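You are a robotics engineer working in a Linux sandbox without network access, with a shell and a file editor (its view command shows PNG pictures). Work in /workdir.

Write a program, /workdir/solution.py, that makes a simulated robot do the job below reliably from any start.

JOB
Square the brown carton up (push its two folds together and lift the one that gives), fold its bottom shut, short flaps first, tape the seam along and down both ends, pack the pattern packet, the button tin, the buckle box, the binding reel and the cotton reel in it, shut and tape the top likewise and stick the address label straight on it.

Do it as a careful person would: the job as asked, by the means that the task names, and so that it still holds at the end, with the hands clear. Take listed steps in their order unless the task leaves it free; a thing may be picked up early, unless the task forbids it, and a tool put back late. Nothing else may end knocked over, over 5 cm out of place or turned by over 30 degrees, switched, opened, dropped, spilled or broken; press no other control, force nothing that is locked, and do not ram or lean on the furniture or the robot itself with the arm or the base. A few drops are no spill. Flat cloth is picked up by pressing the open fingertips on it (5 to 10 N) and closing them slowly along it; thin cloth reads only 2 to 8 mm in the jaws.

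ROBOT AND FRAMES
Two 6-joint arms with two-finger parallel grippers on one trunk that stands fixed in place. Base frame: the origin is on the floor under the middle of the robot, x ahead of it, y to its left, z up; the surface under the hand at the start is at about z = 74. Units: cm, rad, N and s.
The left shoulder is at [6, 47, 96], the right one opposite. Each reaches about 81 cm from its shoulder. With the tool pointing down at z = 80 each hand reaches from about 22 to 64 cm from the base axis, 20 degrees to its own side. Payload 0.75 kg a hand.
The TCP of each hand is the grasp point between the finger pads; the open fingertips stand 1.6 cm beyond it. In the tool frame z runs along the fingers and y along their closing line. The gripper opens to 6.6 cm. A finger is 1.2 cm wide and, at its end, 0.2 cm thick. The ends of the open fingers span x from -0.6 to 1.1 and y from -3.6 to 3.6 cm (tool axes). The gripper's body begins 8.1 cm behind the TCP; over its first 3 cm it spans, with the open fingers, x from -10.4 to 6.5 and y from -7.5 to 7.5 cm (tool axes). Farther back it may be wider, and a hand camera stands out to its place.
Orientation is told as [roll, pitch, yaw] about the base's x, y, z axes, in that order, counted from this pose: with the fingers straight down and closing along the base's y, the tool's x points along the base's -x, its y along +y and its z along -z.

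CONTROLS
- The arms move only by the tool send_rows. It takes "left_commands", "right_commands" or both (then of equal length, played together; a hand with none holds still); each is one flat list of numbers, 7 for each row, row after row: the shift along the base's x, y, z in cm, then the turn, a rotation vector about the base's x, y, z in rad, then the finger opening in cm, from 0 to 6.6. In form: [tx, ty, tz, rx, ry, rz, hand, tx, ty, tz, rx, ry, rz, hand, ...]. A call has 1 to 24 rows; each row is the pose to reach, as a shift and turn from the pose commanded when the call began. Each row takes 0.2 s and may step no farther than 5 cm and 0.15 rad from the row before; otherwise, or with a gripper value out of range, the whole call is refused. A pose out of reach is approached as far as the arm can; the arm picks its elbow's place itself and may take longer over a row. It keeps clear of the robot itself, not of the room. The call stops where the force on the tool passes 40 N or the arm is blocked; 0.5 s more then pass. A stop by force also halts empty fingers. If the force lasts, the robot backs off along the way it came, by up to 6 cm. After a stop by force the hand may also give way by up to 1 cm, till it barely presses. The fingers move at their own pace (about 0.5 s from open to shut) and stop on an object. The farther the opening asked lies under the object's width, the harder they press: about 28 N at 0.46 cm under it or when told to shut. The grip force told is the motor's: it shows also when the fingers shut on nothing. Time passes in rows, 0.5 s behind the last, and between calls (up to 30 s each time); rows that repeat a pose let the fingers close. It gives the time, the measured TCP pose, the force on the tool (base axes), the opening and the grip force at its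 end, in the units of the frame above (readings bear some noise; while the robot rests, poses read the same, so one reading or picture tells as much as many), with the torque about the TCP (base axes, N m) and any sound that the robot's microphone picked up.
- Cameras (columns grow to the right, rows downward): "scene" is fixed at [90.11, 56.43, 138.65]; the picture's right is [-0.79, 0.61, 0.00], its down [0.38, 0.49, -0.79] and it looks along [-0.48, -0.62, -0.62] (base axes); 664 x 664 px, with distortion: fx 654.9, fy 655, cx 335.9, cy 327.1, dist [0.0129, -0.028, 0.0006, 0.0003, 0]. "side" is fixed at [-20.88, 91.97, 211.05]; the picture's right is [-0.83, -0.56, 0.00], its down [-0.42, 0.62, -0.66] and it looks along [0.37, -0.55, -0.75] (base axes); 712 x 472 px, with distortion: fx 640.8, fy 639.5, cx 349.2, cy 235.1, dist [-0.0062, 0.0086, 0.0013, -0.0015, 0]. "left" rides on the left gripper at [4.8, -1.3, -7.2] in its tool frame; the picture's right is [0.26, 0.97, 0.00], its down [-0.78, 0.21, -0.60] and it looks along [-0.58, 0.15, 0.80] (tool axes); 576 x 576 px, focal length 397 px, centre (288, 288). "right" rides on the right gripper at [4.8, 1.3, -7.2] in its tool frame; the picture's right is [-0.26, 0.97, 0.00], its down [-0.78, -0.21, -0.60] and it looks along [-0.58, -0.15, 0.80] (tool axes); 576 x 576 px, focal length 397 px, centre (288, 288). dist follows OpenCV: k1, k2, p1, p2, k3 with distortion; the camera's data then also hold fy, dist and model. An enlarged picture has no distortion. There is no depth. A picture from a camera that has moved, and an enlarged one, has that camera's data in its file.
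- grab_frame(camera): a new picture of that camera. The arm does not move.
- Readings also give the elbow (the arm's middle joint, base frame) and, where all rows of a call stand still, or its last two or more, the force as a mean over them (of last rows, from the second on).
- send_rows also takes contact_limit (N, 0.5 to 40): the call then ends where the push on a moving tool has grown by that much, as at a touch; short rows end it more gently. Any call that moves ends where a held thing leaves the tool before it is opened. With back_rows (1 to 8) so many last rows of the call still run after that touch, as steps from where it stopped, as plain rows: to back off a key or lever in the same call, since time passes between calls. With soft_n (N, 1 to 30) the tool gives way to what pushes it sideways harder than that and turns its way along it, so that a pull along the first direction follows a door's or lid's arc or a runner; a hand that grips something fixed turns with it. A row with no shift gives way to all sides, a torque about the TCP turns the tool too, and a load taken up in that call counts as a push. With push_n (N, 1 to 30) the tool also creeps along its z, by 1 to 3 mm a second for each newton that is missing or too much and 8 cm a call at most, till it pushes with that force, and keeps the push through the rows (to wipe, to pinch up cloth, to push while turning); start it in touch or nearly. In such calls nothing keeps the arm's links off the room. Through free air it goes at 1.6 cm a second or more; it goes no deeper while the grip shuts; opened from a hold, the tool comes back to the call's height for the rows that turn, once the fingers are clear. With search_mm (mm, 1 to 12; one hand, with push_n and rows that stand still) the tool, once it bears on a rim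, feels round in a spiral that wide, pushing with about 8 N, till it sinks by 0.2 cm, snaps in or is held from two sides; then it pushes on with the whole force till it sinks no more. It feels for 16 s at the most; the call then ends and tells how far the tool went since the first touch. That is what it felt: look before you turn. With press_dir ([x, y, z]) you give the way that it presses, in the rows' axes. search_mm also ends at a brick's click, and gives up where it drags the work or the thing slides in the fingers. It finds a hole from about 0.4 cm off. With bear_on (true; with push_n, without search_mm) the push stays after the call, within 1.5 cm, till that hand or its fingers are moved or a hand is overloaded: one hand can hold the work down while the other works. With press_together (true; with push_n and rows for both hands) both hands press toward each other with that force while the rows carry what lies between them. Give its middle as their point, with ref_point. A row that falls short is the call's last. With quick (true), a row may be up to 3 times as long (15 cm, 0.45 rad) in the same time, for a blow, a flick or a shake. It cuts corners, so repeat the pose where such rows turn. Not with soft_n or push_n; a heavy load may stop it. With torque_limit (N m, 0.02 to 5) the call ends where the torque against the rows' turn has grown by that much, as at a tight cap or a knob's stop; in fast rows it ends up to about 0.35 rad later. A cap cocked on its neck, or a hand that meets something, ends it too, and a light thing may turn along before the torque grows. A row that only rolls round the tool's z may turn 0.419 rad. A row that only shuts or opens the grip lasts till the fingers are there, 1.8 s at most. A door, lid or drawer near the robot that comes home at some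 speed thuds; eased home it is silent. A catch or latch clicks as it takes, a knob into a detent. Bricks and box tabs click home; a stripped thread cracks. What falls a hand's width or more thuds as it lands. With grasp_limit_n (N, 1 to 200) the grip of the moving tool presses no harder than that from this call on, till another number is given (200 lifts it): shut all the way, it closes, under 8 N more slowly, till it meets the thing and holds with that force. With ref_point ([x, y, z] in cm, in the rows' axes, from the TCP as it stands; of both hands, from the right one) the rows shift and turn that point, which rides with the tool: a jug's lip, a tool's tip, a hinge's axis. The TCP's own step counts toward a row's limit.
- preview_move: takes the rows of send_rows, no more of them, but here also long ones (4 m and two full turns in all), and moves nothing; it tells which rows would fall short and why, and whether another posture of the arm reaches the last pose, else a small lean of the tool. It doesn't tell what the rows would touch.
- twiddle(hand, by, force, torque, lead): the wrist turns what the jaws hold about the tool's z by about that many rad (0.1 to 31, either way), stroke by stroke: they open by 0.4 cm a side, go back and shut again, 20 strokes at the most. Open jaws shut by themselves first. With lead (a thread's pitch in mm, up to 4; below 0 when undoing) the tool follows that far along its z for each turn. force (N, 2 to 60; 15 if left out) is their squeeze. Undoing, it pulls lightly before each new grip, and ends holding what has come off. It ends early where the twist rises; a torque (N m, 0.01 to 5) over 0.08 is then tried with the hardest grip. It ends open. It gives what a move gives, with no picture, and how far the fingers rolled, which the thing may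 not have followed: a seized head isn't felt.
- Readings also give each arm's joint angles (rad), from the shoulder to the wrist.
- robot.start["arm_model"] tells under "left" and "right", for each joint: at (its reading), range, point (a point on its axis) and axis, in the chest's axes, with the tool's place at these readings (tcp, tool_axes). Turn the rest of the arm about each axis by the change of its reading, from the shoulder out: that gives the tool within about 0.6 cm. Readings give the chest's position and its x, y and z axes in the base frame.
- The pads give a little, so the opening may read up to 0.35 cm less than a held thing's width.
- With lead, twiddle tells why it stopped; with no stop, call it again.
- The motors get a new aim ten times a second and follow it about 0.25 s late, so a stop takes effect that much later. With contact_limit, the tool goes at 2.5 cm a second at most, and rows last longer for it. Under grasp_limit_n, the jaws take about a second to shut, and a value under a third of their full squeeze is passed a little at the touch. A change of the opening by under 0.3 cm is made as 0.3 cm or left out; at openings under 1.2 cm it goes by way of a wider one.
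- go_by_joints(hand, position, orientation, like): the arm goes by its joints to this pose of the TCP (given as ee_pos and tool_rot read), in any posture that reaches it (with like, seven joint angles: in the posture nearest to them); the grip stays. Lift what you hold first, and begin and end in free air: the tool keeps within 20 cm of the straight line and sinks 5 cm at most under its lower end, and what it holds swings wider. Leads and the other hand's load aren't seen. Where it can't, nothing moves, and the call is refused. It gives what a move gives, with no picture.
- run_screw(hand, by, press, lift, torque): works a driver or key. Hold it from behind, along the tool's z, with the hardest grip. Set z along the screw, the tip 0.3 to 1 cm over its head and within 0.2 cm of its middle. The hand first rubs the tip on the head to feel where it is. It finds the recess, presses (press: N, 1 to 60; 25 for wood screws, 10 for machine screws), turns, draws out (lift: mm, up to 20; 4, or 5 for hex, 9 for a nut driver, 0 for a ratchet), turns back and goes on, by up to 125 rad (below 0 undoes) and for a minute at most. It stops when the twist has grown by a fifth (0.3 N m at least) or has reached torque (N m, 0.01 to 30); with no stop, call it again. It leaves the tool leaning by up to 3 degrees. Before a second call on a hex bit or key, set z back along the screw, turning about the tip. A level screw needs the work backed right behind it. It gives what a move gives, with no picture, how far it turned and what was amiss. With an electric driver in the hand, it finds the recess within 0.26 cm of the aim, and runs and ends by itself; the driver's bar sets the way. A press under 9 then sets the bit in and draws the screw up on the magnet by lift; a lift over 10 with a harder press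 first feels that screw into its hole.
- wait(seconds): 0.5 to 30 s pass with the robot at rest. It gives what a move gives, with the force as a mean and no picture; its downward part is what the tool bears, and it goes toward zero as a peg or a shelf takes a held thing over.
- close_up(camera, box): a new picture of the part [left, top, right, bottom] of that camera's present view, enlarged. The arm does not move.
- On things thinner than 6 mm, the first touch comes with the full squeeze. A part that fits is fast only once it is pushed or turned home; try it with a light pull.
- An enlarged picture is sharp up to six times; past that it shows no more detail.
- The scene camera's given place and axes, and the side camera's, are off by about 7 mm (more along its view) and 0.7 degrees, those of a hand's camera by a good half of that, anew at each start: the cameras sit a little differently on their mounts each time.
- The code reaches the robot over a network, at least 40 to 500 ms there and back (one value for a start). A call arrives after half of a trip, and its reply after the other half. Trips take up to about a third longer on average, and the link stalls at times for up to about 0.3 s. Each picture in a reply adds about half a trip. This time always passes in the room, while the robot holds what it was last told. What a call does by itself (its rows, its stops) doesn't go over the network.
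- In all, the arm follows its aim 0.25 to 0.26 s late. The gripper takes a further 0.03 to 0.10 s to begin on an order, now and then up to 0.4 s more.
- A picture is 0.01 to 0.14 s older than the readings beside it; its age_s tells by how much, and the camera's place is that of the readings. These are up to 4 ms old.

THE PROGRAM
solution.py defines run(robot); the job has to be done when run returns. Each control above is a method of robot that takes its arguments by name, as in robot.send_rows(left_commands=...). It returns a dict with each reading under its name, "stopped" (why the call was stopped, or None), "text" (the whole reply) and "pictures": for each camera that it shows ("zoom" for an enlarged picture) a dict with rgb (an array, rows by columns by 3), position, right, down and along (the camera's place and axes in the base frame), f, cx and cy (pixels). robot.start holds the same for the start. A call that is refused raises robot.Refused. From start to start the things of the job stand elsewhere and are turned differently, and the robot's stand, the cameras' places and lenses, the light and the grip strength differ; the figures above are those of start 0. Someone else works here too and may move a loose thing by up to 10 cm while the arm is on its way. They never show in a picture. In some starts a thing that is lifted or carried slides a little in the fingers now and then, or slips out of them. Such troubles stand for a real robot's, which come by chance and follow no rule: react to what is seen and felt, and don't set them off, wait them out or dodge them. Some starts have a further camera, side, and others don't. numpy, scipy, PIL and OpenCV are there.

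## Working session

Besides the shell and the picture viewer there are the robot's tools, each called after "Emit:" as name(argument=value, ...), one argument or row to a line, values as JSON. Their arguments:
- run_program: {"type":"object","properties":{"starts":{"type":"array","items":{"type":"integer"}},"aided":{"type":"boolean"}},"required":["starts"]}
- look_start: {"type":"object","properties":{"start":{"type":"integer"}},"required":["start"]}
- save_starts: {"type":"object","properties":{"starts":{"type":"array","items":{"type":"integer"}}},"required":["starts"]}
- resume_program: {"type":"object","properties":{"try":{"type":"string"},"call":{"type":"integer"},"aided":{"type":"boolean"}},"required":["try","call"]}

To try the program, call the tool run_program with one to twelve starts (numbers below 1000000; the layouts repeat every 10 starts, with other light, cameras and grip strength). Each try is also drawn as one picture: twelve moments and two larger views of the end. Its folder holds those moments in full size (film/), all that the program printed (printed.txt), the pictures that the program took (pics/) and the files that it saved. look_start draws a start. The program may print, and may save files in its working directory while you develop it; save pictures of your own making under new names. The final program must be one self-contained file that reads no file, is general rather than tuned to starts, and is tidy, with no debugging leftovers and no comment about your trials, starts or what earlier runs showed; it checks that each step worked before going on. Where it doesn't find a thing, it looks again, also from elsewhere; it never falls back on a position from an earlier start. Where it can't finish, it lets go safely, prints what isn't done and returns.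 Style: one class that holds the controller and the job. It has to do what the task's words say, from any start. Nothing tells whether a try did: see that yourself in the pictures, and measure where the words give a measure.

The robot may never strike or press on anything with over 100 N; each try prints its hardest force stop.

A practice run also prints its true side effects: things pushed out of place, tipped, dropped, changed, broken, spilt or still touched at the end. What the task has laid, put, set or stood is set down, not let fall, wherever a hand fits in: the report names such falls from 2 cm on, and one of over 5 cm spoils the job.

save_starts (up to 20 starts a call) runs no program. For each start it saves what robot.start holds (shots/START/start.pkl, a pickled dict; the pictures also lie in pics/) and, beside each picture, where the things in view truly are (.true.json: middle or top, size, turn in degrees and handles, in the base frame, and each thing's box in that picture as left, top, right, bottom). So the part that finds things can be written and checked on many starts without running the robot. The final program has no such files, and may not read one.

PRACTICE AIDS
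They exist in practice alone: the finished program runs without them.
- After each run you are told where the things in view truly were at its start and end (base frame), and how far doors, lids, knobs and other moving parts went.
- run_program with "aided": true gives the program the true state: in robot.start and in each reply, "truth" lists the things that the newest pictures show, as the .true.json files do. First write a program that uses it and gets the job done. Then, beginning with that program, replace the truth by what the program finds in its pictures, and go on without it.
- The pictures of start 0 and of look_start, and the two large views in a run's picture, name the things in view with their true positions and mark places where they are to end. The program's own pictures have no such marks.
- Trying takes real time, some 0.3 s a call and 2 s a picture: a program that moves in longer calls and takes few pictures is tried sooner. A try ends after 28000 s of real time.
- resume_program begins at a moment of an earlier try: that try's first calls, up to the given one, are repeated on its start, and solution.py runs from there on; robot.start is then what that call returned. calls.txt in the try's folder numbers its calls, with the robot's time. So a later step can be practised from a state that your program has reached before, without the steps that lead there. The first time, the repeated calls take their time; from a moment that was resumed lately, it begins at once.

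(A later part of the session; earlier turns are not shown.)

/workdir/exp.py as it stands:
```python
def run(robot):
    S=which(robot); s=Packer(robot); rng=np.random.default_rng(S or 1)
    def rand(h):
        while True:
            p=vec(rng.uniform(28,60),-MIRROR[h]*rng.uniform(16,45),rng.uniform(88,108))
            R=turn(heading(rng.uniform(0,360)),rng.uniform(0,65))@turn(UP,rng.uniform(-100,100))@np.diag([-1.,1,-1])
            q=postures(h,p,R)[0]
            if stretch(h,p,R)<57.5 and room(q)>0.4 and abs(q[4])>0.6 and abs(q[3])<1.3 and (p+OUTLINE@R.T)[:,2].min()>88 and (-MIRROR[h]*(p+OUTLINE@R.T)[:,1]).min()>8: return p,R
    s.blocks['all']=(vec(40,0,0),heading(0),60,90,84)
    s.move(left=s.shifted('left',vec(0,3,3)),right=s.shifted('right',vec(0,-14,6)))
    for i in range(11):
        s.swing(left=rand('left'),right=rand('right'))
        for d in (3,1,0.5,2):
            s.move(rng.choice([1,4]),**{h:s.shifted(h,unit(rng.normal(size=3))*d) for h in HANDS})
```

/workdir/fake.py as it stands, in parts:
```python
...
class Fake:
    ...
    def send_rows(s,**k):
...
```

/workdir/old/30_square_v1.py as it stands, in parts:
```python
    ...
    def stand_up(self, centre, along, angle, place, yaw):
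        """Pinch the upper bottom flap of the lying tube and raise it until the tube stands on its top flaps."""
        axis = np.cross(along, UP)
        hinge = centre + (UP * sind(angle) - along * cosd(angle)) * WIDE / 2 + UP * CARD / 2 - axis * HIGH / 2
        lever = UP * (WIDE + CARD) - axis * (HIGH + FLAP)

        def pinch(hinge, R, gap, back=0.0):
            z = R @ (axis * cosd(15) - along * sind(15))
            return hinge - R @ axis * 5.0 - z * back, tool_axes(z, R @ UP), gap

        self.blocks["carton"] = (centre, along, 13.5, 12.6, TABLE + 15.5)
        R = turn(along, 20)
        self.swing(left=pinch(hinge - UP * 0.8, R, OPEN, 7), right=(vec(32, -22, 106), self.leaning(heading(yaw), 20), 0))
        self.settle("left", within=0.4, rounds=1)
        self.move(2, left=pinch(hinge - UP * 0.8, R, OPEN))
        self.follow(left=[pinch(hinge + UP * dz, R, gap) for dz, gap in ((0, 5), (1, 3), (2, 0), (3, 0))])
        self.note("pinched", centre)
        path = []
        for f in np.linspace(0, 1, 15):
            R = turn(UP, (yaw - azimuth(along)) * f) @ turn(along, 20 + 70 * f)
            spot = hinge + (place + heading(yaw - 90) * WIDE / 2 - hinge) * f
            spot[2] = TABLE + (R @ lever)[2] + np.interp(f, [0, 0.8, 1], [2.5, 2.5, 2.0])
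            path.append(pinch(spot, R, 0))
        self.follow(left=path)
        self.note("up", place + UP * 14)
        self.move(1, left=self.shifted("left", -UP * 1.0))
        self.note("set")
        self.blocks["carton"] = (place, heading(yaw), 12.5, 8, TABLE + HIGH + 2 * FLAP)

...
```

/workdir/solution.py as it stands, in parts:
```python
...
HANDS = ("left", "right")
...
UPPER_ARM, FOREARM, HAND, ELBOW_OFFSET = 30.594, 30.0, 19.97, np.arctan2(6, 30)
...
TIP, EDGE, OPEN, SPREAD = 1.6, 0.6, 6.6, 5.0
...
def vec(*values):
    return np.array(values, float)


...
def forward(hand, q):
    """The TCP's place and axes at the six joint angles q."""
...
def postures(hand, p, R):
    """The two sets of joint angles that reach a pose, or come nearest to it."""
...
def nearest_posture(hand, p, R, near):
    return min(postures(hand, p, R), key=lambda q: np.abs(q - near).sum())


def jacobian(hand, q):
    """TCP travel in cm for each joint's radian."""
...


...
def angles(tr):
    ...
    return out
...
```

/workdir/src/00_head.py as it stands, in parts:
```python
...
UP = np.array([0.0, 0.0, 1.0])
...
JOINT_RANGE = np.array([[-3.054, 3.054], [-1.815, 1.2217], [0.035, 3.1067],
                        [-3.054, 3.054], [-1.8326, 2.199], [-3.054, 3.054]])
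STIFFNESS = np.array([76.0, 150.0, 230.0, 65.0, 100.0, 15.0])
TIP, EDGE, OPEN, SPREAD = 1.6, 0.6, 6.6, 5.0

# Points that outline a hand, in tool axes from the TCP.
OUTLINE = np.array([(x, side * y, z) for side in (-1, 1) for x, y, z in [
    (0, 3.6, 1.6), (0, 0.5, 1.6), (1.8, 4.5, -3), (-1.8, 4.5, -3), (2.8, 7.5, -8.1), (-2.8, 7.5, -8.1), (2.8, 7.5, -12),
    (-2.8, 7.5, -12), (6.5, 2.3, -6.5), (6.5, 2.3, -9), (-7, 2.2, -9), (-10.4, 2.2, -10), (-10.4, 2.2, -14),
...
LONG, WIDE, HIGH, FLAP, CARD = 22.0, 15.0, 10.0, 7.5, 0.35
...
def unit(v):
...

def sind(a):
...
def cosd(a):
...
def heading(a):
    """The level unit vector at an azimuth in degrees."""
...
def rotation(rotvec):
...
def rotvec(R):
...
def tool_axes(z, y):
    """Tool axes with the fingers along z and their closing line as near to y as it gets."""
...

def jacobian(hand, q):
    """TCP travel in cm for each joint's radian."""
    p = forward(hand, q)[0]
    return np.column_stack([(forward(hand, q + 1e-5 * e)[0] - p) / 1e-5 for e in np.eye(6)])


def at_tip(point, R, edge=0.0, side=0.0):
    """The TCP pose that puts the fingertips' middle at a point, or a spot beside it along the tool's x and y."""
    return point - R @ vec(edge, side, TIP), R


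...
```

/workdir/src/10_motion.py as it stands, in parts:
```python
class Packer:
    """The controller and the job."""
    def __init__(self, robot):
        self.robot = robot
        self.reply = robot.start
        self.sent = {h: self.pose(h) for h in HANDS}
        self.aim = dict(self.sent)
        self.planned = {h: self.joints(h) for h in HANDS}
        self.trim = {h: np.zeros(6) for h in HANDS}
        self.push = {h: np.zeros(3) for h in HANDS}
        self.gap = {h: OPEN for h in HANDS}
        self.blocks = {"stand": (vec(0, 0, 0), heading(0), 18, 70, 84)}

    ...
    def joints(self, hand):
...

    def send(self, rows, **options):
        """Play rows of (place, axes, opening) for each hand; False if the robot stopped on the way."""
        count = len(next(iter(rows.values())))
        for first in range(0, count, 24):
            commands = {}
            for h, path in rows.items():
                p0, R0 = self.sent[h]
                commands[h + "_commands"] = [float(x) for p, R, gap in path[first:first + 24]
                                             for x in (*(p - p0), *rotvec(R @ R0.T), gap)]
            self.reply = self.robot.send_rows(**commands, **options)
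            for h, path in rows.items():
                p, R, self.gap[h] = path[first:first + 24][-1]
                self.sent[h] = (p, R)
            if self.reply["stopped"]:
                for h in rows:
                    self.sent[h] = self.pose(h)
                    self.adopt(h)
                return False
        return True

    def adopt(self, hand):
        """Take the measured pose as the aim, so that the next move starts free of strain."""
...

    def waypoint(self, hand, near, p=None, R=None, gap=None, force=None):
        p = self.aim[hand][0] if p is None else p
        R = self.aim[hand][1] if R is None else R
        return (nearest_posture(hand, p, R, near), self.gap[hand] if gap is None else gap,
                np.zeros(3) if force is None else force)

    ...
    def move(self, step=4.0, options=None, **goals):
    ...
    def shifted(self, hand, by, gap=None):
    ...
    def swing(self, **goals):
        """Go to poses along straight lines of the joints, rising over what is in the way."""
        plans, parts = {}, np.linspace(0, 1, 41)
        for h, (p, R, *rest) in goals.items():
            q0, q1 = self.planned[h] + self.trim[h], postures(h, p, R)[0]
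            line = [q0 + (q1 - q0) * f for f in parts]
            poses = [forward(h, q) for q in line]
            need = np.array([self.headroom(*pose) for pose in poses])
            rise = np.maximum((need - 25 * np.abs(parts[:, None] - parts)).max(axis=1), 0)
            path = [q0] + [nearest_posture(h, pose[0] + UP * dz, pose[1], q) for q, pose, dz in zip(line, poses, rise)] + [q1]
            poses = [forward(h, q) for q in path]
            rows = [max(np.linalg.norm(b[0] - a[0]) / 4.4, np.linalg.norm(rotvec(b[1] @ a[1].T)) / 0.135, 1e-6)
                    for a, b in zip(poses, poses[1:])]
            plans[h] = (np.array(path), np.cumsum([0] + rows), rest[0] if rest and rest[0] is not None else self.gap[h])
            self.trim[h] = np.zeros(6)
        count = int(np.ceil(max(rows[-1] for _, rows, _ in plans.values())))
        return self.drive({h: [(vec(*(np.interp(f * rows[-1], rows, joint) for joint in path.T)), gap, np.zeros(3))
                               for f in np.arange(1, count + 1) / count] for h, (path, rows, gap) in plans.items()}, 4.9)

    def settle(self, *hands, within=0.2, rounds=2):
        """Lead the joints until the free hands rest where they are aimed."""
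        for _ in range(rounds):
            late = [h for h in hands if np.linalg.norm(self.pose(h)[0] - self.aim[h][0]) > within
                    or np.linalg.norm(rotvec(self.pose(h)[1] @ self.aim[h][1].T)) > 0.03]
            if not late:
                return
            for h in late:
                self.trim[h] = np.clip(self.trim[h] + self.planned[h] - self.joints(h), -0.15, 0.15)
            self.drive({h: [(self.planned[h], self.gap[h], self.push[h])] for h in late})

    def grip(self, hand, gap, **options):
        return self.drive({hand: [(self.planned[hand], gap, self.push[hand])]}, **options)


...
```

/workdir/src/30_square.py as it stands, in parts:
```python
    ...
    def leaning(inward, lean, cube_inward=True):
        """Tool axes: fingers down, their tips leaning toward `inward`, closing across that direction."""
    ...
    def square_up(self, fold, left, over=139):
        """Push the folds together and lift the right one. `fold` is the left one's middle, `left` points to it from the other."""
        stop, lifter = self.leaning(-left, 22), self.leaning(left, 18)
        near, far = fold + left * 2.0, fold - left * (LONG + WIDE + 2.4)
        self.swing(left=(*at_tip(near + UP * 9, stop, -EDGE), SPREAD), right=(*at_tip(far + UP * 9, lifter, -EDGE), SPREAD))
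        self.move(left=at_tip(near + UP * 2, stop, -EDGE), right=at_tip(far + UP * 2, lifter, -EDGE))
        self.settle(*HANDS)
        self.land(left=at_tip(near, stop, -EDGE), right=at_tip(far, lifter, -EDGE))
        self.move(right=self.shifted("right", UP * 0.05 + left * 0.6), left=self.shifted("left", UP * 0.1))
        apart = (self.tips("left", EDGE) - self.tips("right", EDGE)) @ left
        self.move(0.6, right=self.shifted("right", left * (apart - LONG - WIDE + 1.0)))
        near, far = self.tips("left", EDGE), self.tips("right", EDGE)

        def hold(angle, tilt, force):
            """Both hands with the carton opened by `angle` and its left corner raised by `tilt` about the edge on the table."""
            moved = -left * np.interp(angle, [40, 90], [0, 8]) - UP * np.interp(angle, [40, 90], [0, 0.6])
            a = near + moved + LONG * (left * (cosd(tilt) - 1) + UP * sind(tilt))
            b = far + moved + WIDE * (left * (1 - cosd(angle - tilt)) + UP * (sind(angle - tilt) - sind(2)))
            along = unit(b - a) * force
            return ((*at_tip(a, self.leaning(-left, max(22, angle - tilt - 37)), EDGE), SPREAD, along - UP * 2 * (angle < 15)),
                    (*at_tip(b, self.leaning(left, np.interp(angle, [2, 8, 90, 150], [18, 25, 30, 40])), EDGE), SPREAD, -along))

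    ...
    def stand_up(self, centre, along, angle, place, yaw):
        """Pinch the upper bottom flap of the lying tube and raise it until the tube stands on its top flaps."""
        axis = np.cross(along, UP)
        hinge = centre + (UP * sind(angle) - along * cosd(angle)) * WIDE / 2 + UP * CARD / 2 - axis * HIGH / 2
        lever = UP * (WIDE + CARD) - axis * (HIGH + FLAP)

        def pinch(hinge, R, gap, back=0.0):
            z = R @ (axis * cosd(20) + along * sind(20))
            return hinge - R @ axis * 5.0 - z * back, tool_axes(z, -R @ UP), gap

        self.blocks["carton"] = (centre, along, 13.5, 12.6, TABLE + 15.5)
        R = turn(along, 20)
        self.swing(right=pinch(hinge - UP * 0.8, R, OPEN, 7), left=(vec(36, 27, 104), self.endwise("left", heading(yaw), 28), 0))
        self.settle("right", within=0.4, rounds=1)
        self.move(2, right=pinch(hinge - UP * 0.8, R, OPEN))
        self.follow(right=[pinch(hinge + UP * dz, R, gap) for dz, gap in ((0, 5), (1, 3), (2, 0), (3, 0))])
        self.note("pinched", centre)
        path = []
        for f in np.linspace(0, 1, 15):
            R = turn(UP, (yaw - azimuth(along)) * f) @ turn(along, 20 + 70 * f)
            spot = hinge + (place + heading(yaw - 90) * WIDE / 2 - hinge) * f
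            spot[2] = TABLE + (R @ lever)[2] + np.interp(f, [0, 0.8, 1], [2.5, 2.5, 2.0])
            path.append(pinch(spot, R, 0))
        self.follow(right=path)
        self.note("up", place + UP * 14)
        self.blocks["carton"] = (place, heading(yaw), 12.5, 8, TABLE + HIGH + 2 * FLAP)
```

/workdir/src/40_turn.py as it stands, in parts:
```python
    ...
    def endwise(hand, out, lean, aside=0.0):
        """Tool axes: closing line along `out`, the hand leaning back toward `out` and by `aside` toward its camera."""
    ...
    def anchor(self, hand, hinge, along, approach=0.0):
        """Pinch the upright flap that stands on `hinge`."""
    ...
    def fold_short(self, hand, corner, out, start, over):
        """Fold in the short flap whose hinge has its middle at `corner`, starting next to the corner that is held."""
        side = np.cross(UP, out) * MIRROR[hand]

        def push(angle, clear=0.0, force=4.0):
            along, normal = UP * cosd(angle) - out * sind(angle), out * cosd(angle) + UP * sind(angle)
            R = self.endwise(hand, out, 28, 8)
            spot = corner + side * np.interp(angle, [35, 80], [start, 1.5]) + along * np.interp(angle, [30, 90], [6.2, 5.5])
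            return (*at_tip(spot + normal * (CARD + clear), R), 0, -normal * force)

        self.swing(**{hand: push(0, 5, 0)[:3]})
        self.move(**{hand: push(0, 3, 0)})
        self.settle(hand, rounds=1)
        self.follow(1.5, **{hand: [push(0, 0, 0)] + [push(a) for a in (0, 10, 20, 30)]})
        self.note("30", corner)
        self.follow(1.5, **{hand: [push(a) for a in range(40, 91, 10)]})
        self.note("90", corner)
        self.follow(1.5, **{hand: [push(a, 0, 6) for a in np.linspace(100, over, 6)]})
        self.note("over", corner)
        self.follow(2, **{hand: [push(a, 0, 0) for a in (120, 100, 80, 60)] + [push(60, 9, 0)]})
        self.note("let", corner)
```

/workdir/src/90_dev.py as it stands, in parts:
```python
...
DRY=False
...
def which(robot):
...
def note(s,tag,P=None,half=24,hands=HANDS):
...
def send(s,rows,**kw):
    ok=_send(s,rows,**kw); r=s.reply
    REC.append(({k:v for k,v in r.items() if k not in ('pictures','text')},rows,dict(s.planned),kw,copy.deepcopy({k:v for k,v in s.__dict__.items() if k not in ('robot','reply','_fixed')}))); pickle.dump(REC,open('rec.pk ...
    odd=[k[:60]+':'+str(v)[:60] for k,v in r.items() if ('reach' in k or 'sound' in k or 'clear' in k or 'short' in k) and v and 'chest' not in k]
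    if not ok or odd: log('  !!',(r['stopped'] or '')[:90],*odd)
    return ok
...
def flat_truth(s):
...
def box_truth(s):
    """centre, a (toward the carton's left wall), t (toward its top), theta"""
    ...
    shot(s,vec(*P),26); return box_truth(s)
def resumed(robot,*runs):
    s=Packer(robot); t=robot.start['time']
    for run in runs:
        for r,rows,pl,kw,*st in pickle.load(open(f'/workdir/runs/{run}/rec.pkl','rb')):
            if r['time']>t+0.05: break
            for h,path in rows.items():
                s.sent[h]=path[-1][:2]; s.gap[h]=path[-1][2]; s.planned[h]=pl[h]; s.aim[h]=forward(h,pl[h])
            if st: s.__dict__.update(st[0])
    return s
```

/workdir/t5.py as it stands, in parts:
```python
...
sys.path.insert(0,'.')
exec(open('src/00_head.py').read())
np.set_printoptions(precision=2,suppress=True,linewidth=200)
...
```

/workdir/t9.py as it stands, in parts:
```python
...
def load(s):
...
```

Emit:
run_program(
  starts=[15,13,9],
)

```text
start 15: the program ran to its end; ended at 82 s after 56 calls; force stops 0; side effects: none; picture: runs/031_start15/film.png
truly, at the start (base frame, cm): brown carton middle [37.2, 15.5, 74.2], turned -90.0 degrees; pattern packet middle [43.7, 44.4, 75.9], turned 98.0 degrees; brown carton inside top [32.7, 15.5, 81.8], turned -90.0 degrees; button tin middle [53.2, 40.4, 76.1], turned 94.0 degrees; buckle box middle [52.6, 49.4, 76.0], turned 86.0 degrees; binding reel middle [61.7, 41.0, 76.0], turned 94.0 degrees; cotton reel middle [61.2, 50.0, 77.4], turned 94.0 degrees; address label middle [51.3, -39.7, 82.4], turned -91.0 degrees; brown carton back wall middle [37.1, 0.5, 75.1], turned to 178.0 degrees (shut 90.0, open 0.0); brown carton back bottom flap middle [28.2, 0.5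, 75.1], turned to 0.0 degrees (shut 90.0, open 0.0); brown carton back top flap middle [46.0, 0.4, 75.1], turned to 0.0 degrees (shut 90.0, open 0.0); brown carton front bottom flap middle [28.3, 15.5, 74.2], turned to 0.0 degrees (shut 90.0, open 0.0); brown carton left wall middle [37.2, 19.0, 74.8], turned to 2.0 degrees (shut 90.0, open 0.0); brown carton front top flap middle [46.1, 15.4, 74.2], turned to 0.0 degrees (shut 90.0, open 0.0); brown carton left bottom flap middle [28.7, 19.0, 74.8], turned to 0.0 degrees (shut 90.0, open 0.0); brown carton left top flap middle [45.7, 18.9, 74.8], turned to 0.0 degrees (shut 90.0, open 0.0)
truly, at the end (base frame, cm): brown carton middle [37.2, 15.5, 74.2], turned -90.0 degrees; pattern packet middle [43.7, 44.4, 75.9], turned 98.0 degrees; brown carton inside top [32.7, 15.5, 81.8], turned -90.0 degrees; button tin middle [53.2, 40.4, 76.1], turned 94.0 degrees; buckle box middle [52.6, 49.4, 76.0], turned 86.0 degrees; binding reel middle [61.7, 41.0, 76.0], turned 94.0 degrees; cotton reel middle [61.2, 50.0, 77.4], turned 94.0 degrees; address label middle [51.3, -39.7, 82.4], turned -91.0 degrees; brown carton left top flap middle [45.7, 18.9, 74.8], turned to 0.0 degrees (shut 90.0, open 0.0); brown carton front top flap middle [46.1, 15.4, 74.2], turned to 0.0 degrees (shut 90.0, open 0.0); brown carton left wall middle [37.2, 19.0, 74.8], turned to 2.0 degrees (shut 90.0, open 0.0); carton leaflet middle [67.9, 9.2, 87.3], turned -85.0 degrees; brown carton back top flap middle [46.0, 0.4, 75.1], turned to 0.0 degrees (shut 90.0, open 0.0); red tape gun middle [48.6, -26.7, 77.8], turned 9.0 degrees; brown carton left bottom flap middle [28.7, 19.0, 74.8], turned to 0.0 degrees (shut 90.0, open 0.0); brown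 carton front bottom flap middle [28.3, 15.5, 74.2], turned to 0.0 degrees (shut 90.0, open 0.0)
truly, parts that move: brown carton back wall turns from 90 (shut) to 0 (open) degrees: 178 at the start, 178 to 178 on the way, 178 at the end; brown carton back bottom flap turns from 90 (shut) to 0 (open) degrees: 0 at the start, 0 to 0 on the way, 0 at the end; brown carton back top flap turns from 90 (shut) to 0 (open) degrees: 0 at the start, 0 to 0 on the way, 0 at the end; brown carton front bottom flap turns from 90 (shut) to 0 (open) degrees: 0 at the start, 0 to 0 on the way, 0 at the end; brown carton left wall turns from 90 (shut) to 0 (open) degrees: 2 at the start, 2 to 2 on the way, 2 at the end; brown carton front top flap turns from 90 (shut) to 0 (open) degrees: 0 at the start, 0 to 0 on the way, 0 at the end; brown carton left bottom flap turns from 90 (shut) to 0 (open) degrees: 0 at the start, 0 to 0 on the way, 0 at the end; brown carton left top flap turns from 90 (shut) to 0 (open) degrees: 0 at the start, 0 to 0 on the way, 0 at the end

start 13: the program ran to its end; ended at 82 s after 56 calls; force stops 0; side effects: none; picture: runs/031_start13/film.png
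truly, at the start (base frame, cm): brown carton middle [43.0, 3.5, 74.2], turned -90.0 degrees; pattern packet middle [67.8, 29.9, 75.9], turned -129.0 degrees; brown carton inside top [38.5, 3.5, 81.8], turned -90.0 degrees; button tin middle [64.1, 39.5, 76.1], turned -133.0 degrees; buckle box middle [58.0, 32.9, 76.0], turned -141.0 degrees; binding reel middle [57.9, 45.4, 76.0], turned -133.0 degrees; cotton reel middle [51.7, 38.8, 77.4], turned -133.0 degrees; address label middle [47.5, -45.8, 82.4], turned -90.0 degrees; brown carton back bottom flap middle [34.1, -11.5, 75.1], turned to 0.0 degrees (shut 90.0, open 0.0); brown carton back wall middle [43.0, -11.5, 75.1], turned to 178.0 degrees (shut 90.0, open 0.0); brown carton front bottom flap middle [34.1, 3.5, 74.2], turned to 0.0 degrees (shut 90.0, open 0.0); brown carton left bottom flap middle [34.5, 7.0, 74.8], turned to 0.0 degrees (shut 90.0, open 0.0); brown carton left wall middle [43.0, 7.0, 74.8], turned to 2.0 degrees (shut 90.0, open 0.0); brown carton back top flap middle [51.9, -11.5, 75.1], turned to 0.0 degrees (shut 90.0, open 0.0); brown carton front top flap middle [51.9, 3.5, 74.2], turned to 0.0 degrees (shut 90.0, open 0.0); brown carton left top flap middle [51.5, 7.0, 74.8], turned to 0.0 degrees (shut 90.0, open 0.0)
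truly, at the end (base frame, cm): brown carton middle [43.0, 3.5, 74.2], turned -90.0 degrees; pattern packet middle [67.8, 29.9, 75.9], turned -129.0 degrees; brown carton inside top [38.5, 3.5, 81.8], turned -90.0 degrees; button tin middle [64.1, 39.5, 76.1], turned -133.0 degrees; buckle box middle [58.0, 32.9, 76.0], turned -141.0 degrees; binding reel middle [57.9, 45.4, 76.0], turned -133.0 degrees; cotton reel middle [51.7, 38.8, 77.4], turned -133.0 degrees; address label middle [47.5, -45.8, 82.4], turned -90.0 degrees; red tape gun middle [44.7, -32.8, 77.8], turned 10.0 degrees; packing tool board middle [45.0, -39.0, 74.4], turned -90.0 degrees; label feeder middle [50.1, -45.8, 78.6], turned -90.0 degrees; brown carton right bottom flap middle [34.5, -15.0, 74.4], turned to -0.0 degrees (shut 90.0, open 0.0); brown carton right wall middle [43.0, -15.0, 74.4], turned to 2.0 degrees (shut 90.0, open 0.0); brown carton back bottom flap middle [34.1, -11.5, 75.1], turned to 0.0 degrees (shut 90.0, open 0.0); brown carton back wall middle [43.0, -11.5, 75.1], turned to 178.0 degrees (shut 90.0, open 0.0); brown carton right top flap middle [51.5, -15.0, 74.4], turned to -0.0 degrees (shut 90.0, open 0.0)
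truly, parts that move: brown carton back bottom flap turns from 90 (shut) to 0 (open) degrees: 0 at the start, 0 to 0 on the way, 0 at the end; brown carton back wall turns from 90 (shut) to 0 (open) degrees: 178 at the start, 178 to 178 on the way, 178 at the end; brown carton front bottom flap turns from 90 (shut) to 0 (open) degrees: 0 at the start, 0 to 0 on the way, 0 at the end; brown carton left bottom flap turns from 90 (shut) to 0 (open) degrees: 0 at the start, 0 to 0 on the way, 0 at the end; brown carton left wall turns from 90 (shut) to 0 (open) degrees: 2 at the start, 2 to 2 on the way, 2 at the end; brown carton back top flap turns from 90 (shut) to 0 (open) degrees: 0 at the start, 0 to 0 on the way, 0 at the end; brown carton front top flap turns from 90 (shut) to 0 (open) degrees: 0 at the start, 0 to 0 on the way, 0 at the end; brown carton left top flap turns from 90 (shut) to 0 (open) degrees: 0 at the start, 0 to 0 on the way, 0 at the end

start 9: the program ran to its end; ended at 83 s after 56 calls; force stops 0; side effects: none; picture: runs/031_start9/film.png
truly, at the start (base frame, cm): brown carton middle [39.8, -5.5, 74.2], turned -107.0 degrees; pattern packet middle [45.8, 26.0, 75.9], turned 138.0 degrees; brown carton inside top [35.5, -4.3, 81.8], turned -107.0 degrees; button tin middle [55.5, 29.1, 76.1], turned 134.0 degrees; buckle box middle [49.3, 35.6, 76.0], turned 126.0 degrees; binding reel middle [61.7, 35.1, 76.0], turned 134.0 degrees; cotton reel middle [55.5, 41.6, 77.4], turned 134.0 degrees; address label middle [46.0, -55.2, 82.4], turned -91.0 degrees; goods board middle [53.6, 33.5, 74.4], turned 134.0 degrees; brown carton back bottom flap middle [27.0, -17.3, 75.1], turned to 0.0 degrees (shut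 90.0, open 0.0); brown carton front bottom flap middle [31.3, -3.0, 74.2], turned to 0.0 degrees (shut 90.0, open 0.0); brown carton left bottom flap middle [32.7, 0.3, 74.8], turned to 0.0 degrees (shut 90.0, open 0.0); brown carton back wall middle [35.5, -19.9, 75.1], turned to 178.0 degrees (shut 90.0, open 0.0); brown carton left wall middle [40.8, -2.2, 74.8], turned to 2.0 degrees (shut 90.0, open 0.0); brown carton back top flap middle [44.0, -22.4, 75.1], turned to 0.0 degrees (shut 90.0, open 0.0); brown carton left top flap middle [48.9, -4.6, 74.8], turned to 0.0 degrees (shut 90.0, open 0.0)
truly, at the end (base frame, cm): brown carton middle [39.8, -5.5, 74.2], turned -107.0 degrees; pattern packet middle [45.8, 26.0, 75.9], turned 138.0 degrees; brown carton inside top [35.5, -4.3, 81.8], turned -107.0 degrees; button tin middle [55.5, 29.1, 76.1], turned 134.0 degrees; buckle box middle [49.3, 35.6, 76.0], turned 126.0 degrees; binding reel middle [61.7, 35.1, 76.0], turned 134.0 degrees; cotton reel middle [55.5, 41.6, 77.4], turned 134.0 degrees; address label middle [46.0, -55.2, 82.4], turned -91.0 degrees; goods board middle [53.6, 33.5, 74.4], turned 134.0 degrees; red tape gun middle [43.4, -42.2, 77.8], turned 9.0 degrees; packing tool board middle [43.6, -48.4, 74.4], turned -91.0 degrees; label feeder middle [48.6, -55.3, 78.6], turned -91.0 degrees; brown carton back wall middle [35.5, -19.9, 75.1], turned to 178.0 degrees (shut 90.0, open 0.0); brown carton back top flap middle [44.0, -22.4, 75.1], turned to 0.0 degrees (shut 90.0, open 0.0); brown carton back bottom flap middle [27.0, -17.3, 75.1], turned to 0.0 degrees (shut 90.0, open 0.0); brown carton left bottom flap middle [32.7, 0.3, 74.8], turned to 0.0 degrees (shut 90.0, open 0.0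)
truly, parts that move: brown carton back bottom flap turns from 90 (shut) to 0 (open) degrees: 0 at the start, 0 to 0 on the way, 0 at the end; brown carton front bottom flap turns from 90 (shut) to 0 (open) degrees: 0 at the start, 0 to 0 on the way, 0 at the end; brown carton left bottom flap turns from 90 (shut) to 0 (open) degrees: 0 at the start, 0 to 0 on the way, 0 at the end; brown carton back wall turns from 90 (shut) to 0 (open) degrees: 178 at the start, 178 to 178 on the way, 178 at the end; brown carton left wall turns from 90 (shut) to 0 (open) degrees: 2 at the start, 2 to 2 on the way, 2 at the end; brown carton back top flap turns from 90 (shut) to 0 (open) degrees: 0 at the start, 0 to 0 on the way, 0 at the end; brown carton left top flap turns from 90 (shut) to 0 (open) degrees: 0 at the start, 0 to 0 on the way, 0 at the end; brown carton front top flap turns from 90 (shut) to 0 (open) degrees: 0 at the start, 0 to 0 on the way, 0 at the end
```

```bash
cd /workdir
cat > fit3.py <<'E'
import sys,pickle,glob,numpy as np,re
from solution import *
np.set_printoptions(precision=3,suppress=True,linewidth=200)
DOWN=np.diag([-1.,1,-1])
def pose(r,h): return vec(*r[h+'_ee_pos']),Rotation.from_euler("xyz", r[h + "_tool_rot"]).as_matrix()@DOWN
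def jq(r,h): return np.delete(np.array(r[h+'_joint angles']),2)
D=[]
for S in (15,13,9):
    st=pickle.load(open(f'shots/{S}/start.pkl','rb')); R=pickle.load(open(f'runs/031_start{S}/rec.pkl','rb'))
    for h in HANDS:
        p0,R0=pose(st,h); E=R0.T@DOWN; seq=[]
        for r,rows,*_ in R:
            if any('reach' in k for k in r): print('reach',S,h); break
            seq.append(([(p,M@E) for p,M,g in rows[h]],jq(r,h)))
        D.append((h,jq(st,h),p0,seq))
def loads(h,q):
    # gravity levers (cm) about each joint of masses at elbow, wrist, tcp, and of a mass off the tool axis
    def H(q):
        p,R=forward(h,q); w=p-R[:,2]*HAND
        return np.array([UPPER_ARM*np.cos(q[1]+ELBOW_OFFSET),w[2],R[2,2]*10,R[2,0]*10])
    return np.array([(H(q+1e-4*e)-H(q))/1e-4 for e in np.eye(6)])
def prep(dps):
    out=[]
    for (h,q0,p0,seq),dp in zip(D,dps):
        q=q0; S=[(postures(h,p0+dp,DOWN)[0][None],q0)]
        for rows,qm in seq:
            Q=[]
            for p,M in rows: q=nearest_posture(h,p+dp,M,q); Q.append(q)
            S.append((np.array(Q),qm))
        out.append(S)
    return out
if __name__=='__main__':
    dps=np.zeros((len(D),3)); dps[:,2]=1
    P=prep(dps); L=[[loads(D[i][0],qm) for Q,qm in S] for i,S in enumerate(P)]
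    J=[[jacobian(D[i][0],qm) for Q,qm in S] for i,S in enumerate(P)]
    def dq_dp(h,q):
        p,R=forward(h,q); return np.column_stack([(nearest_posture(h,p+1e-3*e,R,q)-q)/1e-3 for e in np.eye(3)])
    for it in range(2):
        P=prep(dps); G=[[dq_dp(D[i][0],Q[-1]) for Q,qm in S] for i,S in enumerate(P)]
        def model(x,full=False):
            A=x[:24].reshape(6,4); f=x[24:30]; fl=x[30:36]; res=[]; raw=[]
            for i,S in enumerate(P):
                dp=x[36+3*i:39+3*i]; q=S[0][1].copy()
                for k,(Q,qm) in enumerate(S):
                    sag=-(L[i][k]*A).sum(1)/1000; band=np.abs(f+fl*np.abs(sag)*1000)/1000; off=G[i][k]@dp
                    if k==0: pred=Q[-1]+off+sag; res.append((qm-np.clip(qm,pred-band,pred+band))*1000); q=qm.copy(); continue
                    for qq in Q: q=np.clip(q,qq+off+sag-band,qq+off+sag+band)
                    res.append((qm-q)*1000); raw.append((J[i][k]@(qm-q),J[i][k]@(qm-Q[-1]-off),J[i][k]@(qm-Q[-1]-off-sag),(qm-Q[-1]-off)*1000)); q=qm.copy()
            if full: return np.array(res),raw
            return np.concatenate([np.ravel(res),x[:24]*0.5,x[30:36]*3])
        x=least_squares(model,np.r_[np.zeros(24),np.full(6,8.),np.zeros(6),np.zeros(3*len(D))] if it==0 else np.r_[x[:36],np.zeros(3*len(D))],loss='soft_l1',f_scale=3,max_nfev=25).x
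        dps=dps+x[36:].reshape(-1,3)
    print(x[:24].reshape(6,4)); print('band',x[24:30],x[30:36]); print(dps)
    res,raw=model(x,True); print('res',res.std(0),'raw q',np.std([r[3] for r in raw],0))
    for k,n in enumerate(('model','none','sag only')): print(n,np.sqrt(np.mean([r[k]**2 for r in raw],0)))
    pickle.dump((x,dps),open('fit3.pkl','wb'))
E
time python3 fit3.py
```

```text
[[ 0.     0.     0.     0.   ]
 [ 0.172  0.349  0.37  -0.088]
 [-0.     0.283  0.009  0.002]
 [ 0.    -0.     0.967 -0.044]
 [-0.    -0.     0.719 -0.186]
 [ 0.     0.    -0.     0.483]]
band [4.841 2.147 2.043 3.198 2.577 6.707] [ 0.     0.531  0.885  0.073  0.114 -0.11 ]
[[ 0.083 -0.015  0.524]
 [ 0.083  0.004  1.306]
 [ 0.061  0.055  0.643]
 [ 0.181  0.035  1.107]
 [ 0.095 -0.042  0.814]
 [ 0.067 -0.099  0.933]]
res [2.574 2.876 3.803 2.328 3.397 4.248] raw q [5.321 9.587 9.592 5.704 4.935 6.848]
model [0.082 0.103 0.088]
none [0.298 0.218 0.866]
sag only [0.221 0.212 0.322]
real	0m17.591s
user	0m20.407s
sys	0m0.064s
```

```bash
cd /workdir && cat > fit4.py <<'E'
from fit3 import *
x,dps=pickle.load(open('fit3.pkl','rb')); A=x[:24].reshape(6,4); f=x[24:30]; fl=x[30:36]
for (h,q0,p0,seq),dp in zip(D,dps):
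    sag=-(loads(h,q0)*A).sum(1)/1000; band=(f+fl*np.abs(sag)*1000)/1000
    qc=postures(h,p0+dp,DOWN)[0]; print(h,dp,'q-qc',np.round((q0-qc)*1000),'sag',np.round(sag*1000),'band',np.round(band*1000))
    p,R=forward(h,q0-sag); print('    ',p-p0,rotvec(R@DOWN.T))
E
python3 fit4.py | tail -12
```

```text
left [ 0.083 -0.015  0.524] q-qc [ 2. 11.  7. -2.  2. -0.] sag [-0. 12.  8.  0.  2.  0.] band [ 5.  8. 10.  3.  3.  7.]
     [ 0.102 -0.023  0.609] [ 0.002 -0.003 -0.002]
right [0.083 0.004 1.306] q-qc [ 0. 24. -2.  2.  2. -8.] sag [-0. 25.  8.  0.  1.  0.] band [ 5. 15.  9.  3.  3.  7.]
     [0.1   0.138 1.62 ] [ 0.009 -0.004  0.008]
left [0.061 0.055 0.643] q-qc [ 2. 15.  4.  0.  2. -3.] sag [-0. 15.  8.  0.  1.  0.] band [ 5. 10. 10.  3.  3.  7.]
     [ 0.06  -0.036  0.764] [-0.002 -0.002 -0.005]
right [0.181 0.035 1.107] q-qc [ 1. 20.  4.  2.  1. -5.] sag [-0. 22.  8.  0.  1.  0.] band [ 5. 14. 10.  3.  3.  7.]
     [0.189 0.15  1.335] [ 0.006 -0.002  0.006]
left [ 0.095 -0.042  0.814] q-qc [ 1. 15.  8.  2. -1. -2.] sag [-0. 17.  8.  0.  2.  0.] band [ 5. 11. 10.  3.  3.  7.]
     [ 0.12  -0.119  0.919] [-0.004 -0.004 -0.003]
right [ 0.067 -0.099  0.933] q-qc [ 2. 15.  8.  2. -5. -4.] sag [-0. 19.  8.  0.  1.  0.] band [ 5. 12. 10.  3.  3.  7.]
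     [-0.009  0.04   1.121] [ 0.009 -0.003  0.006]
```

```bash
cd /workdir && cat > t13.py <<'E'
import sys,pickle,numpy as np
from solution import *
for run in sys.argv[3:]:
  print(run)
  for i,(r,rows,pl,kw,*st) in list(enumerate(pickle.load(open(f'runs/{run}/rec.pkl','rb'))))[int(sys.argv[1]):int(sys.argv[2])]:
    o=f'{i}'
    for h in HANDS:
        p,R=vec(*r[h+'_ee_pos']),Rotation.from_euler("xyz", r[h + "_tool_rot"]).as_matrix()@np.diag([-1.,1,-1])
        t=p+R@vec(EDGE,0,TIP); o+=f" {h[0]} y{t[1]:.2f} z{t[2]:.2f} lean{np.degrees(np.arccos(-R[2,2])):.0f} F{np.round(r[h+'_wrist_force']).astype(int)}"
    print(o,angles(r.get('truth',[]))[:6])
E
python3 t13.py 1 8 028_start15 028_start25 028_start35
```

```text
028_start15
1 l y27.55 z76.79 lean21 F[ 1 -1  4] r y-11.75 z77.47 lean17 F[1 2 3] th=2 B
2 l y27.43 z76.41 lean22 F[2 0 3] r y-11.93 z76.37 lean18 F[0 1 3] th=2 B
3 l y27.45 z74.59 lean22 F[-4  6 21] r y-11.97 z74.17 lean18 F[-1 -1 10] th=2 B
4 l y27.54 z74.56 lean21 F[ 2 -1 -1] r y-12.08 z74.18 lean16 F[ 1 -1 -2] th=2 B
5 l y28.02 z74.54 lean21 F[ 1  4 -2] r y-9.63 z74.54 lean15 F[ -7 -14   4] th=2 B
6 l y27.97 z74.60 lean21 F[ 3 18 -3] r y-9.01 z78.19 lean23 F[  0 -17  -2] th=17 
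7 l y27.96 z74.59 lean21 F[0 4 0] r y-6.91 z82.92 lean24 F[-1 -5 -4] th=36 
028_start25
1 l y27.59 z76.72 lean21 F[1 0 3] r y-11.79 z77.50 lean17 F[1 1 2] th=2 B
2 l y27.53 z76.39 lean21 F[1 0 3] r y-11.78 z76.31 lean18 F[0 2 2] th=2 B
3 l y27.56 z74.59 lean22 F[-6  7 24] r y-11.87 z74.18 lean18 F[-2 -4 10] th=2 B
4 l y27.58 z74.56 lean21 F[ 1 -2  0] r y-11.98 z74.20 lean16 F[ 0 -1 -3] th=2 B
5 l y27.93 z74.54 lean21 F[2 2 3] r y-9.71 z74.50 lean15 F[ -7 -14   5] th=2 B
6 l y27.82 z74.62 lean21 F[ 0 18 -2] r y-9.13 z78.30 lean23 F[  3 -15  -1] th=17 
7 l y27.90 z74.59 lean21 F[-1  5 -1] r y-7.03 z82.97 lean24 F[-2 -6 -4] th=35 
028_start35
1 l y27.37 z76.88 lean21 F[ 0 -2  3] r y-12.08 z77.13 lean17 F[1 2 2] th=2 B
2 l y27.48 z76.40 lean22 F[ 1 -2  3] r y-12.02 z76.04 lean17 F[-4 -3  4] th=2 B
3 l y27.49 z76.39 lean22 F[ 1 -1  3] r y-11.75 z76.39 lean18 F[-6 -5  3] th=2 B
4 l y27.57 z74.63 lean23 F[-6  5 23] r y-11.70 z74.22 lean18 F[-6 -4  7] th=2 B
5 l y27.71 z74.59 lean21 F[ 4 -1 -3] r y-11.74 z74.18 lean16 F[ 4  3 -3] th=2 B
6 l y28.08 z74.58 lean21 F[3 2 0] r y-9.60 z74.48 lean16 F[ -7 -14   6] th=2 B
7 l y28.04 z74.59 lean21 F[ 1 18 -4] r y-8.97 z78.03 lean24 F[  1 -16  -2] th=16 
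```

```bash
cd /workdir && cp src/10_motion.py old/10_motion_v1.py && python3 - <<'E'
s=open('src/00_head.py').read()
s=s.replace('''STIFFNESS = np.array([76.0, 150.0, 230.0, 65.0, 100.0, 15.0])
''','''STIFFNESS = np.array([76.0, 150.0, 230.0, 65.0, 100.0, 15.0])
# Droop of each joint (mrad) for a cm of lever of elbow, wrist, hand and hand camera, and its friction (mrad, share of droop).
WEIGHT = np.array([[0, 0, 0, 0], [0.172, 0.349, 0.37, -0.09], [0, 0.283, 0, 0],
                   [0, 0, 0.97, -0.04], [0, 0, 0.72, -0.19], [0, 0, 0, 0.48]])
FRICTION = np.array([[4.8, 2.1, 2.0, 3.2, 2.6, 6.3], [0, 0.53, 0.88, 0.07, 0.11, 0]])
''')
i=s.index('def jacobian'); j=s.index('def at_tip')
s=s[:i]+'''def yielding(hand, q):
    """The joints' droop under the arm's own weight, and their give for a newton at the TCP (both in rad)."""
    def marks(q):
        p, R = forward(hand, q)
        return vec(*p, UPPER_ARM * np.cos(q[1] + ELBOW_OFFSET), p[2] - R[2, 2] * HAND, R[2, 2] * 10, R[2, 0] * 10)

    slopes = (np.array([marks(q + 1e-5 * e) for e in np.eye(6)]) - marks(q)) / 1e-5
    return -(slopes[:, 3:] * WEIGHT).sum(axis=1) / 1000, slopes[:, :3] / STIFFNESS[:, None] / 100


'''+s[j:]
open('src/00_head.py','w').write(s)
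s=open('src/10_motion.py').read()
i=s.index('        self.sent = {h: self.pose(h)'); j=s.index('        self.gap = {h: OPEN')
s=s[:i]+'''        self.sent, self.aim, self.planned, self.push = {}, {}, {}, {}
        self.bias = {h: np.zeros(3) for h in HANDS}
        self.slip = {h: np.zeros(6) for h in HANDS}
        for h in HANDS:
            self.adopt(h, anew=True)
'''+s[j:]
i=s.index('    def send(self'); j=s.index('    def waypoint')
s=s[:i]+'''    def adopt(self, hand, anew=False):
        """Take the measured pose as the aim, so that the next move starts free of strain."""
        q = self.planned[hand] = self.joints(hand)
        self.aim[hand], self.push[hand] = forward(hand, q), np.zeros(3)
        if anew:
            self.sent[hand] = forward(hand, q - 0.87 * yielding(hand, q)[0])

    def order(self, hand, q, force):
        """The pose to ask for so that the soft joints come to rest at q and exert the force."""
        droop, give = yielding(hand, q)
        lead = give @ force - droop
        self.slip[hand] = np.clip(self.slip[hand] + (q - self.planned[hand]) / 0.002, -1, 1)
        self.planned[hand] = q
        lead += 0.9 * self.slip[hand] * (FRICTION[0] / 1000 + FRICTION[1] * np.abs(lead))
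        p, R = forward(hand, np.clip(q + lead, JOINT_RANGE[:, 0] + 0.01, JOINT_RANGE[:, 1] - 0.01))
        return p + self.bias[hand], R

    @staticmethod
    def between(starts, ends, step, angle):
        """Poses on straight lines from each hand's start to its end, as many as the longest way needs."""
        swings = {h: rotvec(ends[h][1] @ starts[h][1].T) for h in ends}
        count = int(np.ceil(max(1, *(max(np.linalg.norm(ends[h][0] - starts[h][0]) / step, np.linalg.norm(swings[h]) / angle)
                                     for h in ends))))
        return [(f, {h: (starts[h][0] + (ends[h][0] - starts[h][0]) * f, rotation(swings[h] * f) @ starts[h][1]) for h in ends})
                for f in np.arange(1, count + 1) / count]

    def send(self, rows, **options):
        """Play rows of (place, axes, opening) for each hand; False if the robot stopped on the way."""
        for first in range(0, len(rows), 24):
            part = rows[first:first + 24]
            commands = {h + "_commands": [float(x) for p, R, gap in (row[h] for row in part)
                                          for x in (*(p - self.sent[h][0]), *rotvec(R @ self.sent[h][1].T), gap)] for h in part[0]}
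            self.reply = self.robot.send_rows(**commands, **options)
            for h, (p, R, gap) in part[-1].items():
                self.sent[h], self.gap[h] = (p, R), gap
                if self.reply["stopped"]:
                    self.adopt(h, anew=True)
            if self.reply["stopped"]:
                return False
        return True

    def drive(self, plans, step=4.0, **options):
        """Pass through waypoints of (joint angles, opening, force) in straight lines."""
        rows, last = [], dict(self.sent)
        for points in zip(*plans.values()):
            points = dict(zip(plans, points))
            goals = {h: forward(h, points[h][0]) for h in plans}
            begin = dict(self.planned)
            for f, poses in self.between(self.aim, goals, step, 0.135):
                orders = {h: self.order(h, nearest_posture(h, *poses[h], begin[h] + (q - begin[h]) * f),
                                        self.push[h] + (force - self.push[h]) * f) for h, (q, gap, force) in points.items()}
                rows += [{h: (*row[h], points[h][1]) for h in plans} for _, row in self.between(last, orders, 4.95, 0.148)]
                last = orders
            for h in plans:
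                self.aim[h], self.push[h] = goals[h], points[h][2]
        return self.send(rows, **options)

'''+s[j:]
s=s.replace("self.planned[h] + self.trim[h], postures","self.planned[h], postures").replace("            self.trim[h] = np.zeros(6)\n","")
s=s.replace("/ 4.4, np.linalg.norm(rotvec(b[1] @ a[1].T)) / 0.135","/ 4.2, np.linalg.norm(rotvec(b[1] @ a[1].T)) / 0.128")
i=s.index('    def settle'); j=s.index('    def grip')
s=s[:i]+'''    def settle(self, *hands, within=0.25):
        """Correct what the free hands are still off their aims."""
        off = {h: self.aim[h][0] - self.pose(h)[0] for h in hands}
        late = [h for h in hands if np.linalg.norm(off[h]) > within]
        for h in late:
            self.bias[h] = np.clip(self.bias[h] + 0.7 * off[h], -1.2, 1.2)
        if late:
            self.drive({h: [(self.planned[h], self.gap[h], self.push[h])] for h in late})

'''+s[j:]
s=s.replace("**options)\n\n\n    def land","**options)\n\n    def land")
open('src/10_motion.py','w').write(s)

s=open('src/30_square.py').read()
s=s.replace('self.shifted("right", UP * 0.05 + left * 0.6), left=self.shifted("left", UP * 0.1))','self.shifted("right", UP * 0.35 + left * 0.6), left=self.shifted("left", UP * 0.05))')
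s=s.replace("self.leaning(-left, 22), self.leaning(left, 18)","self.leaning(-left, 22), self.leaning(left, 16)").replace("[18, 25, 30, 40]","[16, 23, 30, 40]")
s=s.replace('''            z = R @ (axis * cosd(20) + along * sind(20))
            return hinge - R @ axis * 5.0 - z * back, tool_axes(z, -R @ UP), gap''','''            z = R @ (axis * cosd(20) - along * sind(20))
            return hinge - R @ axis * 5.0 - z * back, tool_axes(z, R @ UP), gap''')
s=s.replace('''self.swing(right=pinch(hinge - UP * 0.8, R, OPEN, 7), left=(vec(36, 27, 104), self.endwise("left", heading(yaw), 28), 0))''','''self.swing(left=pinch(hinge - UP * 0.8, R, OPEN, 7), right=(vec(34, -26, 104), self.endwise("right", -heading(yaw), 28), 0))''')
s=s.replace('        self.settle("right", within=0.4, rounds=1)\n','').replace("right=pinch(","left=pinch(").replace("right=[pinch","left=[pinch").replace("right=path","left=path")
s=s.replace("[2.5, 2.5, 2.0]","[2.5, 2.5, 1.6]")
open('src/30_square.py','w').write(s)

s=open('src/40_turn.py').read()
s=s.replace("R = self.endwise(hand, out, 28, 8)","R = self.endwise(hand, out, 28, np.interp(angle, [35, 90], [-12, 8]))").replace("self.settle(hand, rounds=1)","self.settle(hand)")
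s+='''
    def on_flap(self, hinge, out, angle, R, radius, clear=0.0, gap=0.0, force=0.0):
        """Fingertips on the outer face of a flap that is folded in by `angle`."""
        along, normal = UP * cosd(angle) - out * sind(angle), out * cosd(angle) + UP * sind(angle)
        return (*at_tip(hinge + along * radius + normal * (CARD + clear), R), gap, -normal * force)
'''
open('src/40_turn.py','w').write(s)

s=open('src/90_dev.py').read()
s=s.replace("""    ok=_send(s,rows,**kw); r=s.reply
""","""    ok=_send(s,rows,**kw); r=s.reply; rows={h:[x[h] for x in rows] for h in rows[0]}
""")
i=s.index('def resumed')
s=s[:i]+'''def resumed(robot,*runs):
    s=Packer(robot); t=robot.start['time']
    for run in runs:
        for r,rows,pl,kw,st in pickle.load(open(f'/workdir/runs/{run}/rec.pkl','rb')):
            if r['time']>t+0.05: break
            s.__dict__.update(st)
    return s
def standing(s,dry=None):
    """middle of the rim, a, n (toward the back), theta"""
    if DRY: c,a,th=dry[0]+UP*12.6,heading(dry[1]),87
    else: c,a,t,th=box_truth(s)
    a=unit(a*vec(1,1,0)); c=vec(c[0],c[1],91.7); return c,a,np.cross(a,UP),th
'''
open('src/90_dev.py','w').write(s)
open('exp.py','w').write('''def run(robot):
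    S=which(robot); s=Packer(robot)
    fold,left=flat_truth(s)
    s.square_up(fold,left,139)
    c,a,t,th=box_truth(s) if not DRY else (vec(37.3,5,81.6),vec(0,1,0),vec(1,0,0),74)
    spot=vec(39.5,0,74); yaw=100
    s.stand_up(c,unit(a*vec(1,1,0)),th,spot,yaw)
    s.grip('left',5); s.move(left=s.shifted('left',UP*5+heading(yaw)*3-heading(yaw-90)*2)); s.note('rel',spot+UP*14)
    def front():
        c,a,n,th=standing(s,(spot,yaw)); return c-(n*sind(th)-a*cosd(th))*7.5,a,n
    for hand,other,g in (('right','left',-1),('left','right',1)):
        f,a,n=front()
        s.anchor(other,f-n*0.2,a,5); s.note('anch',spot+UP*14)
        f,a,n=front()
        s.fold_short(hand,f+a*11*g+n*7.5-UP*0.4,a*g,-5.8,135)
        if g<0:
            s.grip(other,4); s.move(**{other:s.shifted(other,UP*6-a*g*12)}); s.note('rel',spot+UP*14)
''')
E
./mk.sh && python3 dry.py 15 | cut -c1-150
```

```text
start 15
  call 18 stand_up:374  l: w59.6 room0.41 q4 0.85 jump0.18 q=[0.78, 0.81, 0.57, 0.19, 1.46, -0.62]
  call 19 run:503  l: w59.6 room0.41 q4 1.46 jump0.00 q=[0.78, 0.81, 0.57, 0.19, 1.46, -0.62]
  calls 42 time 86
```

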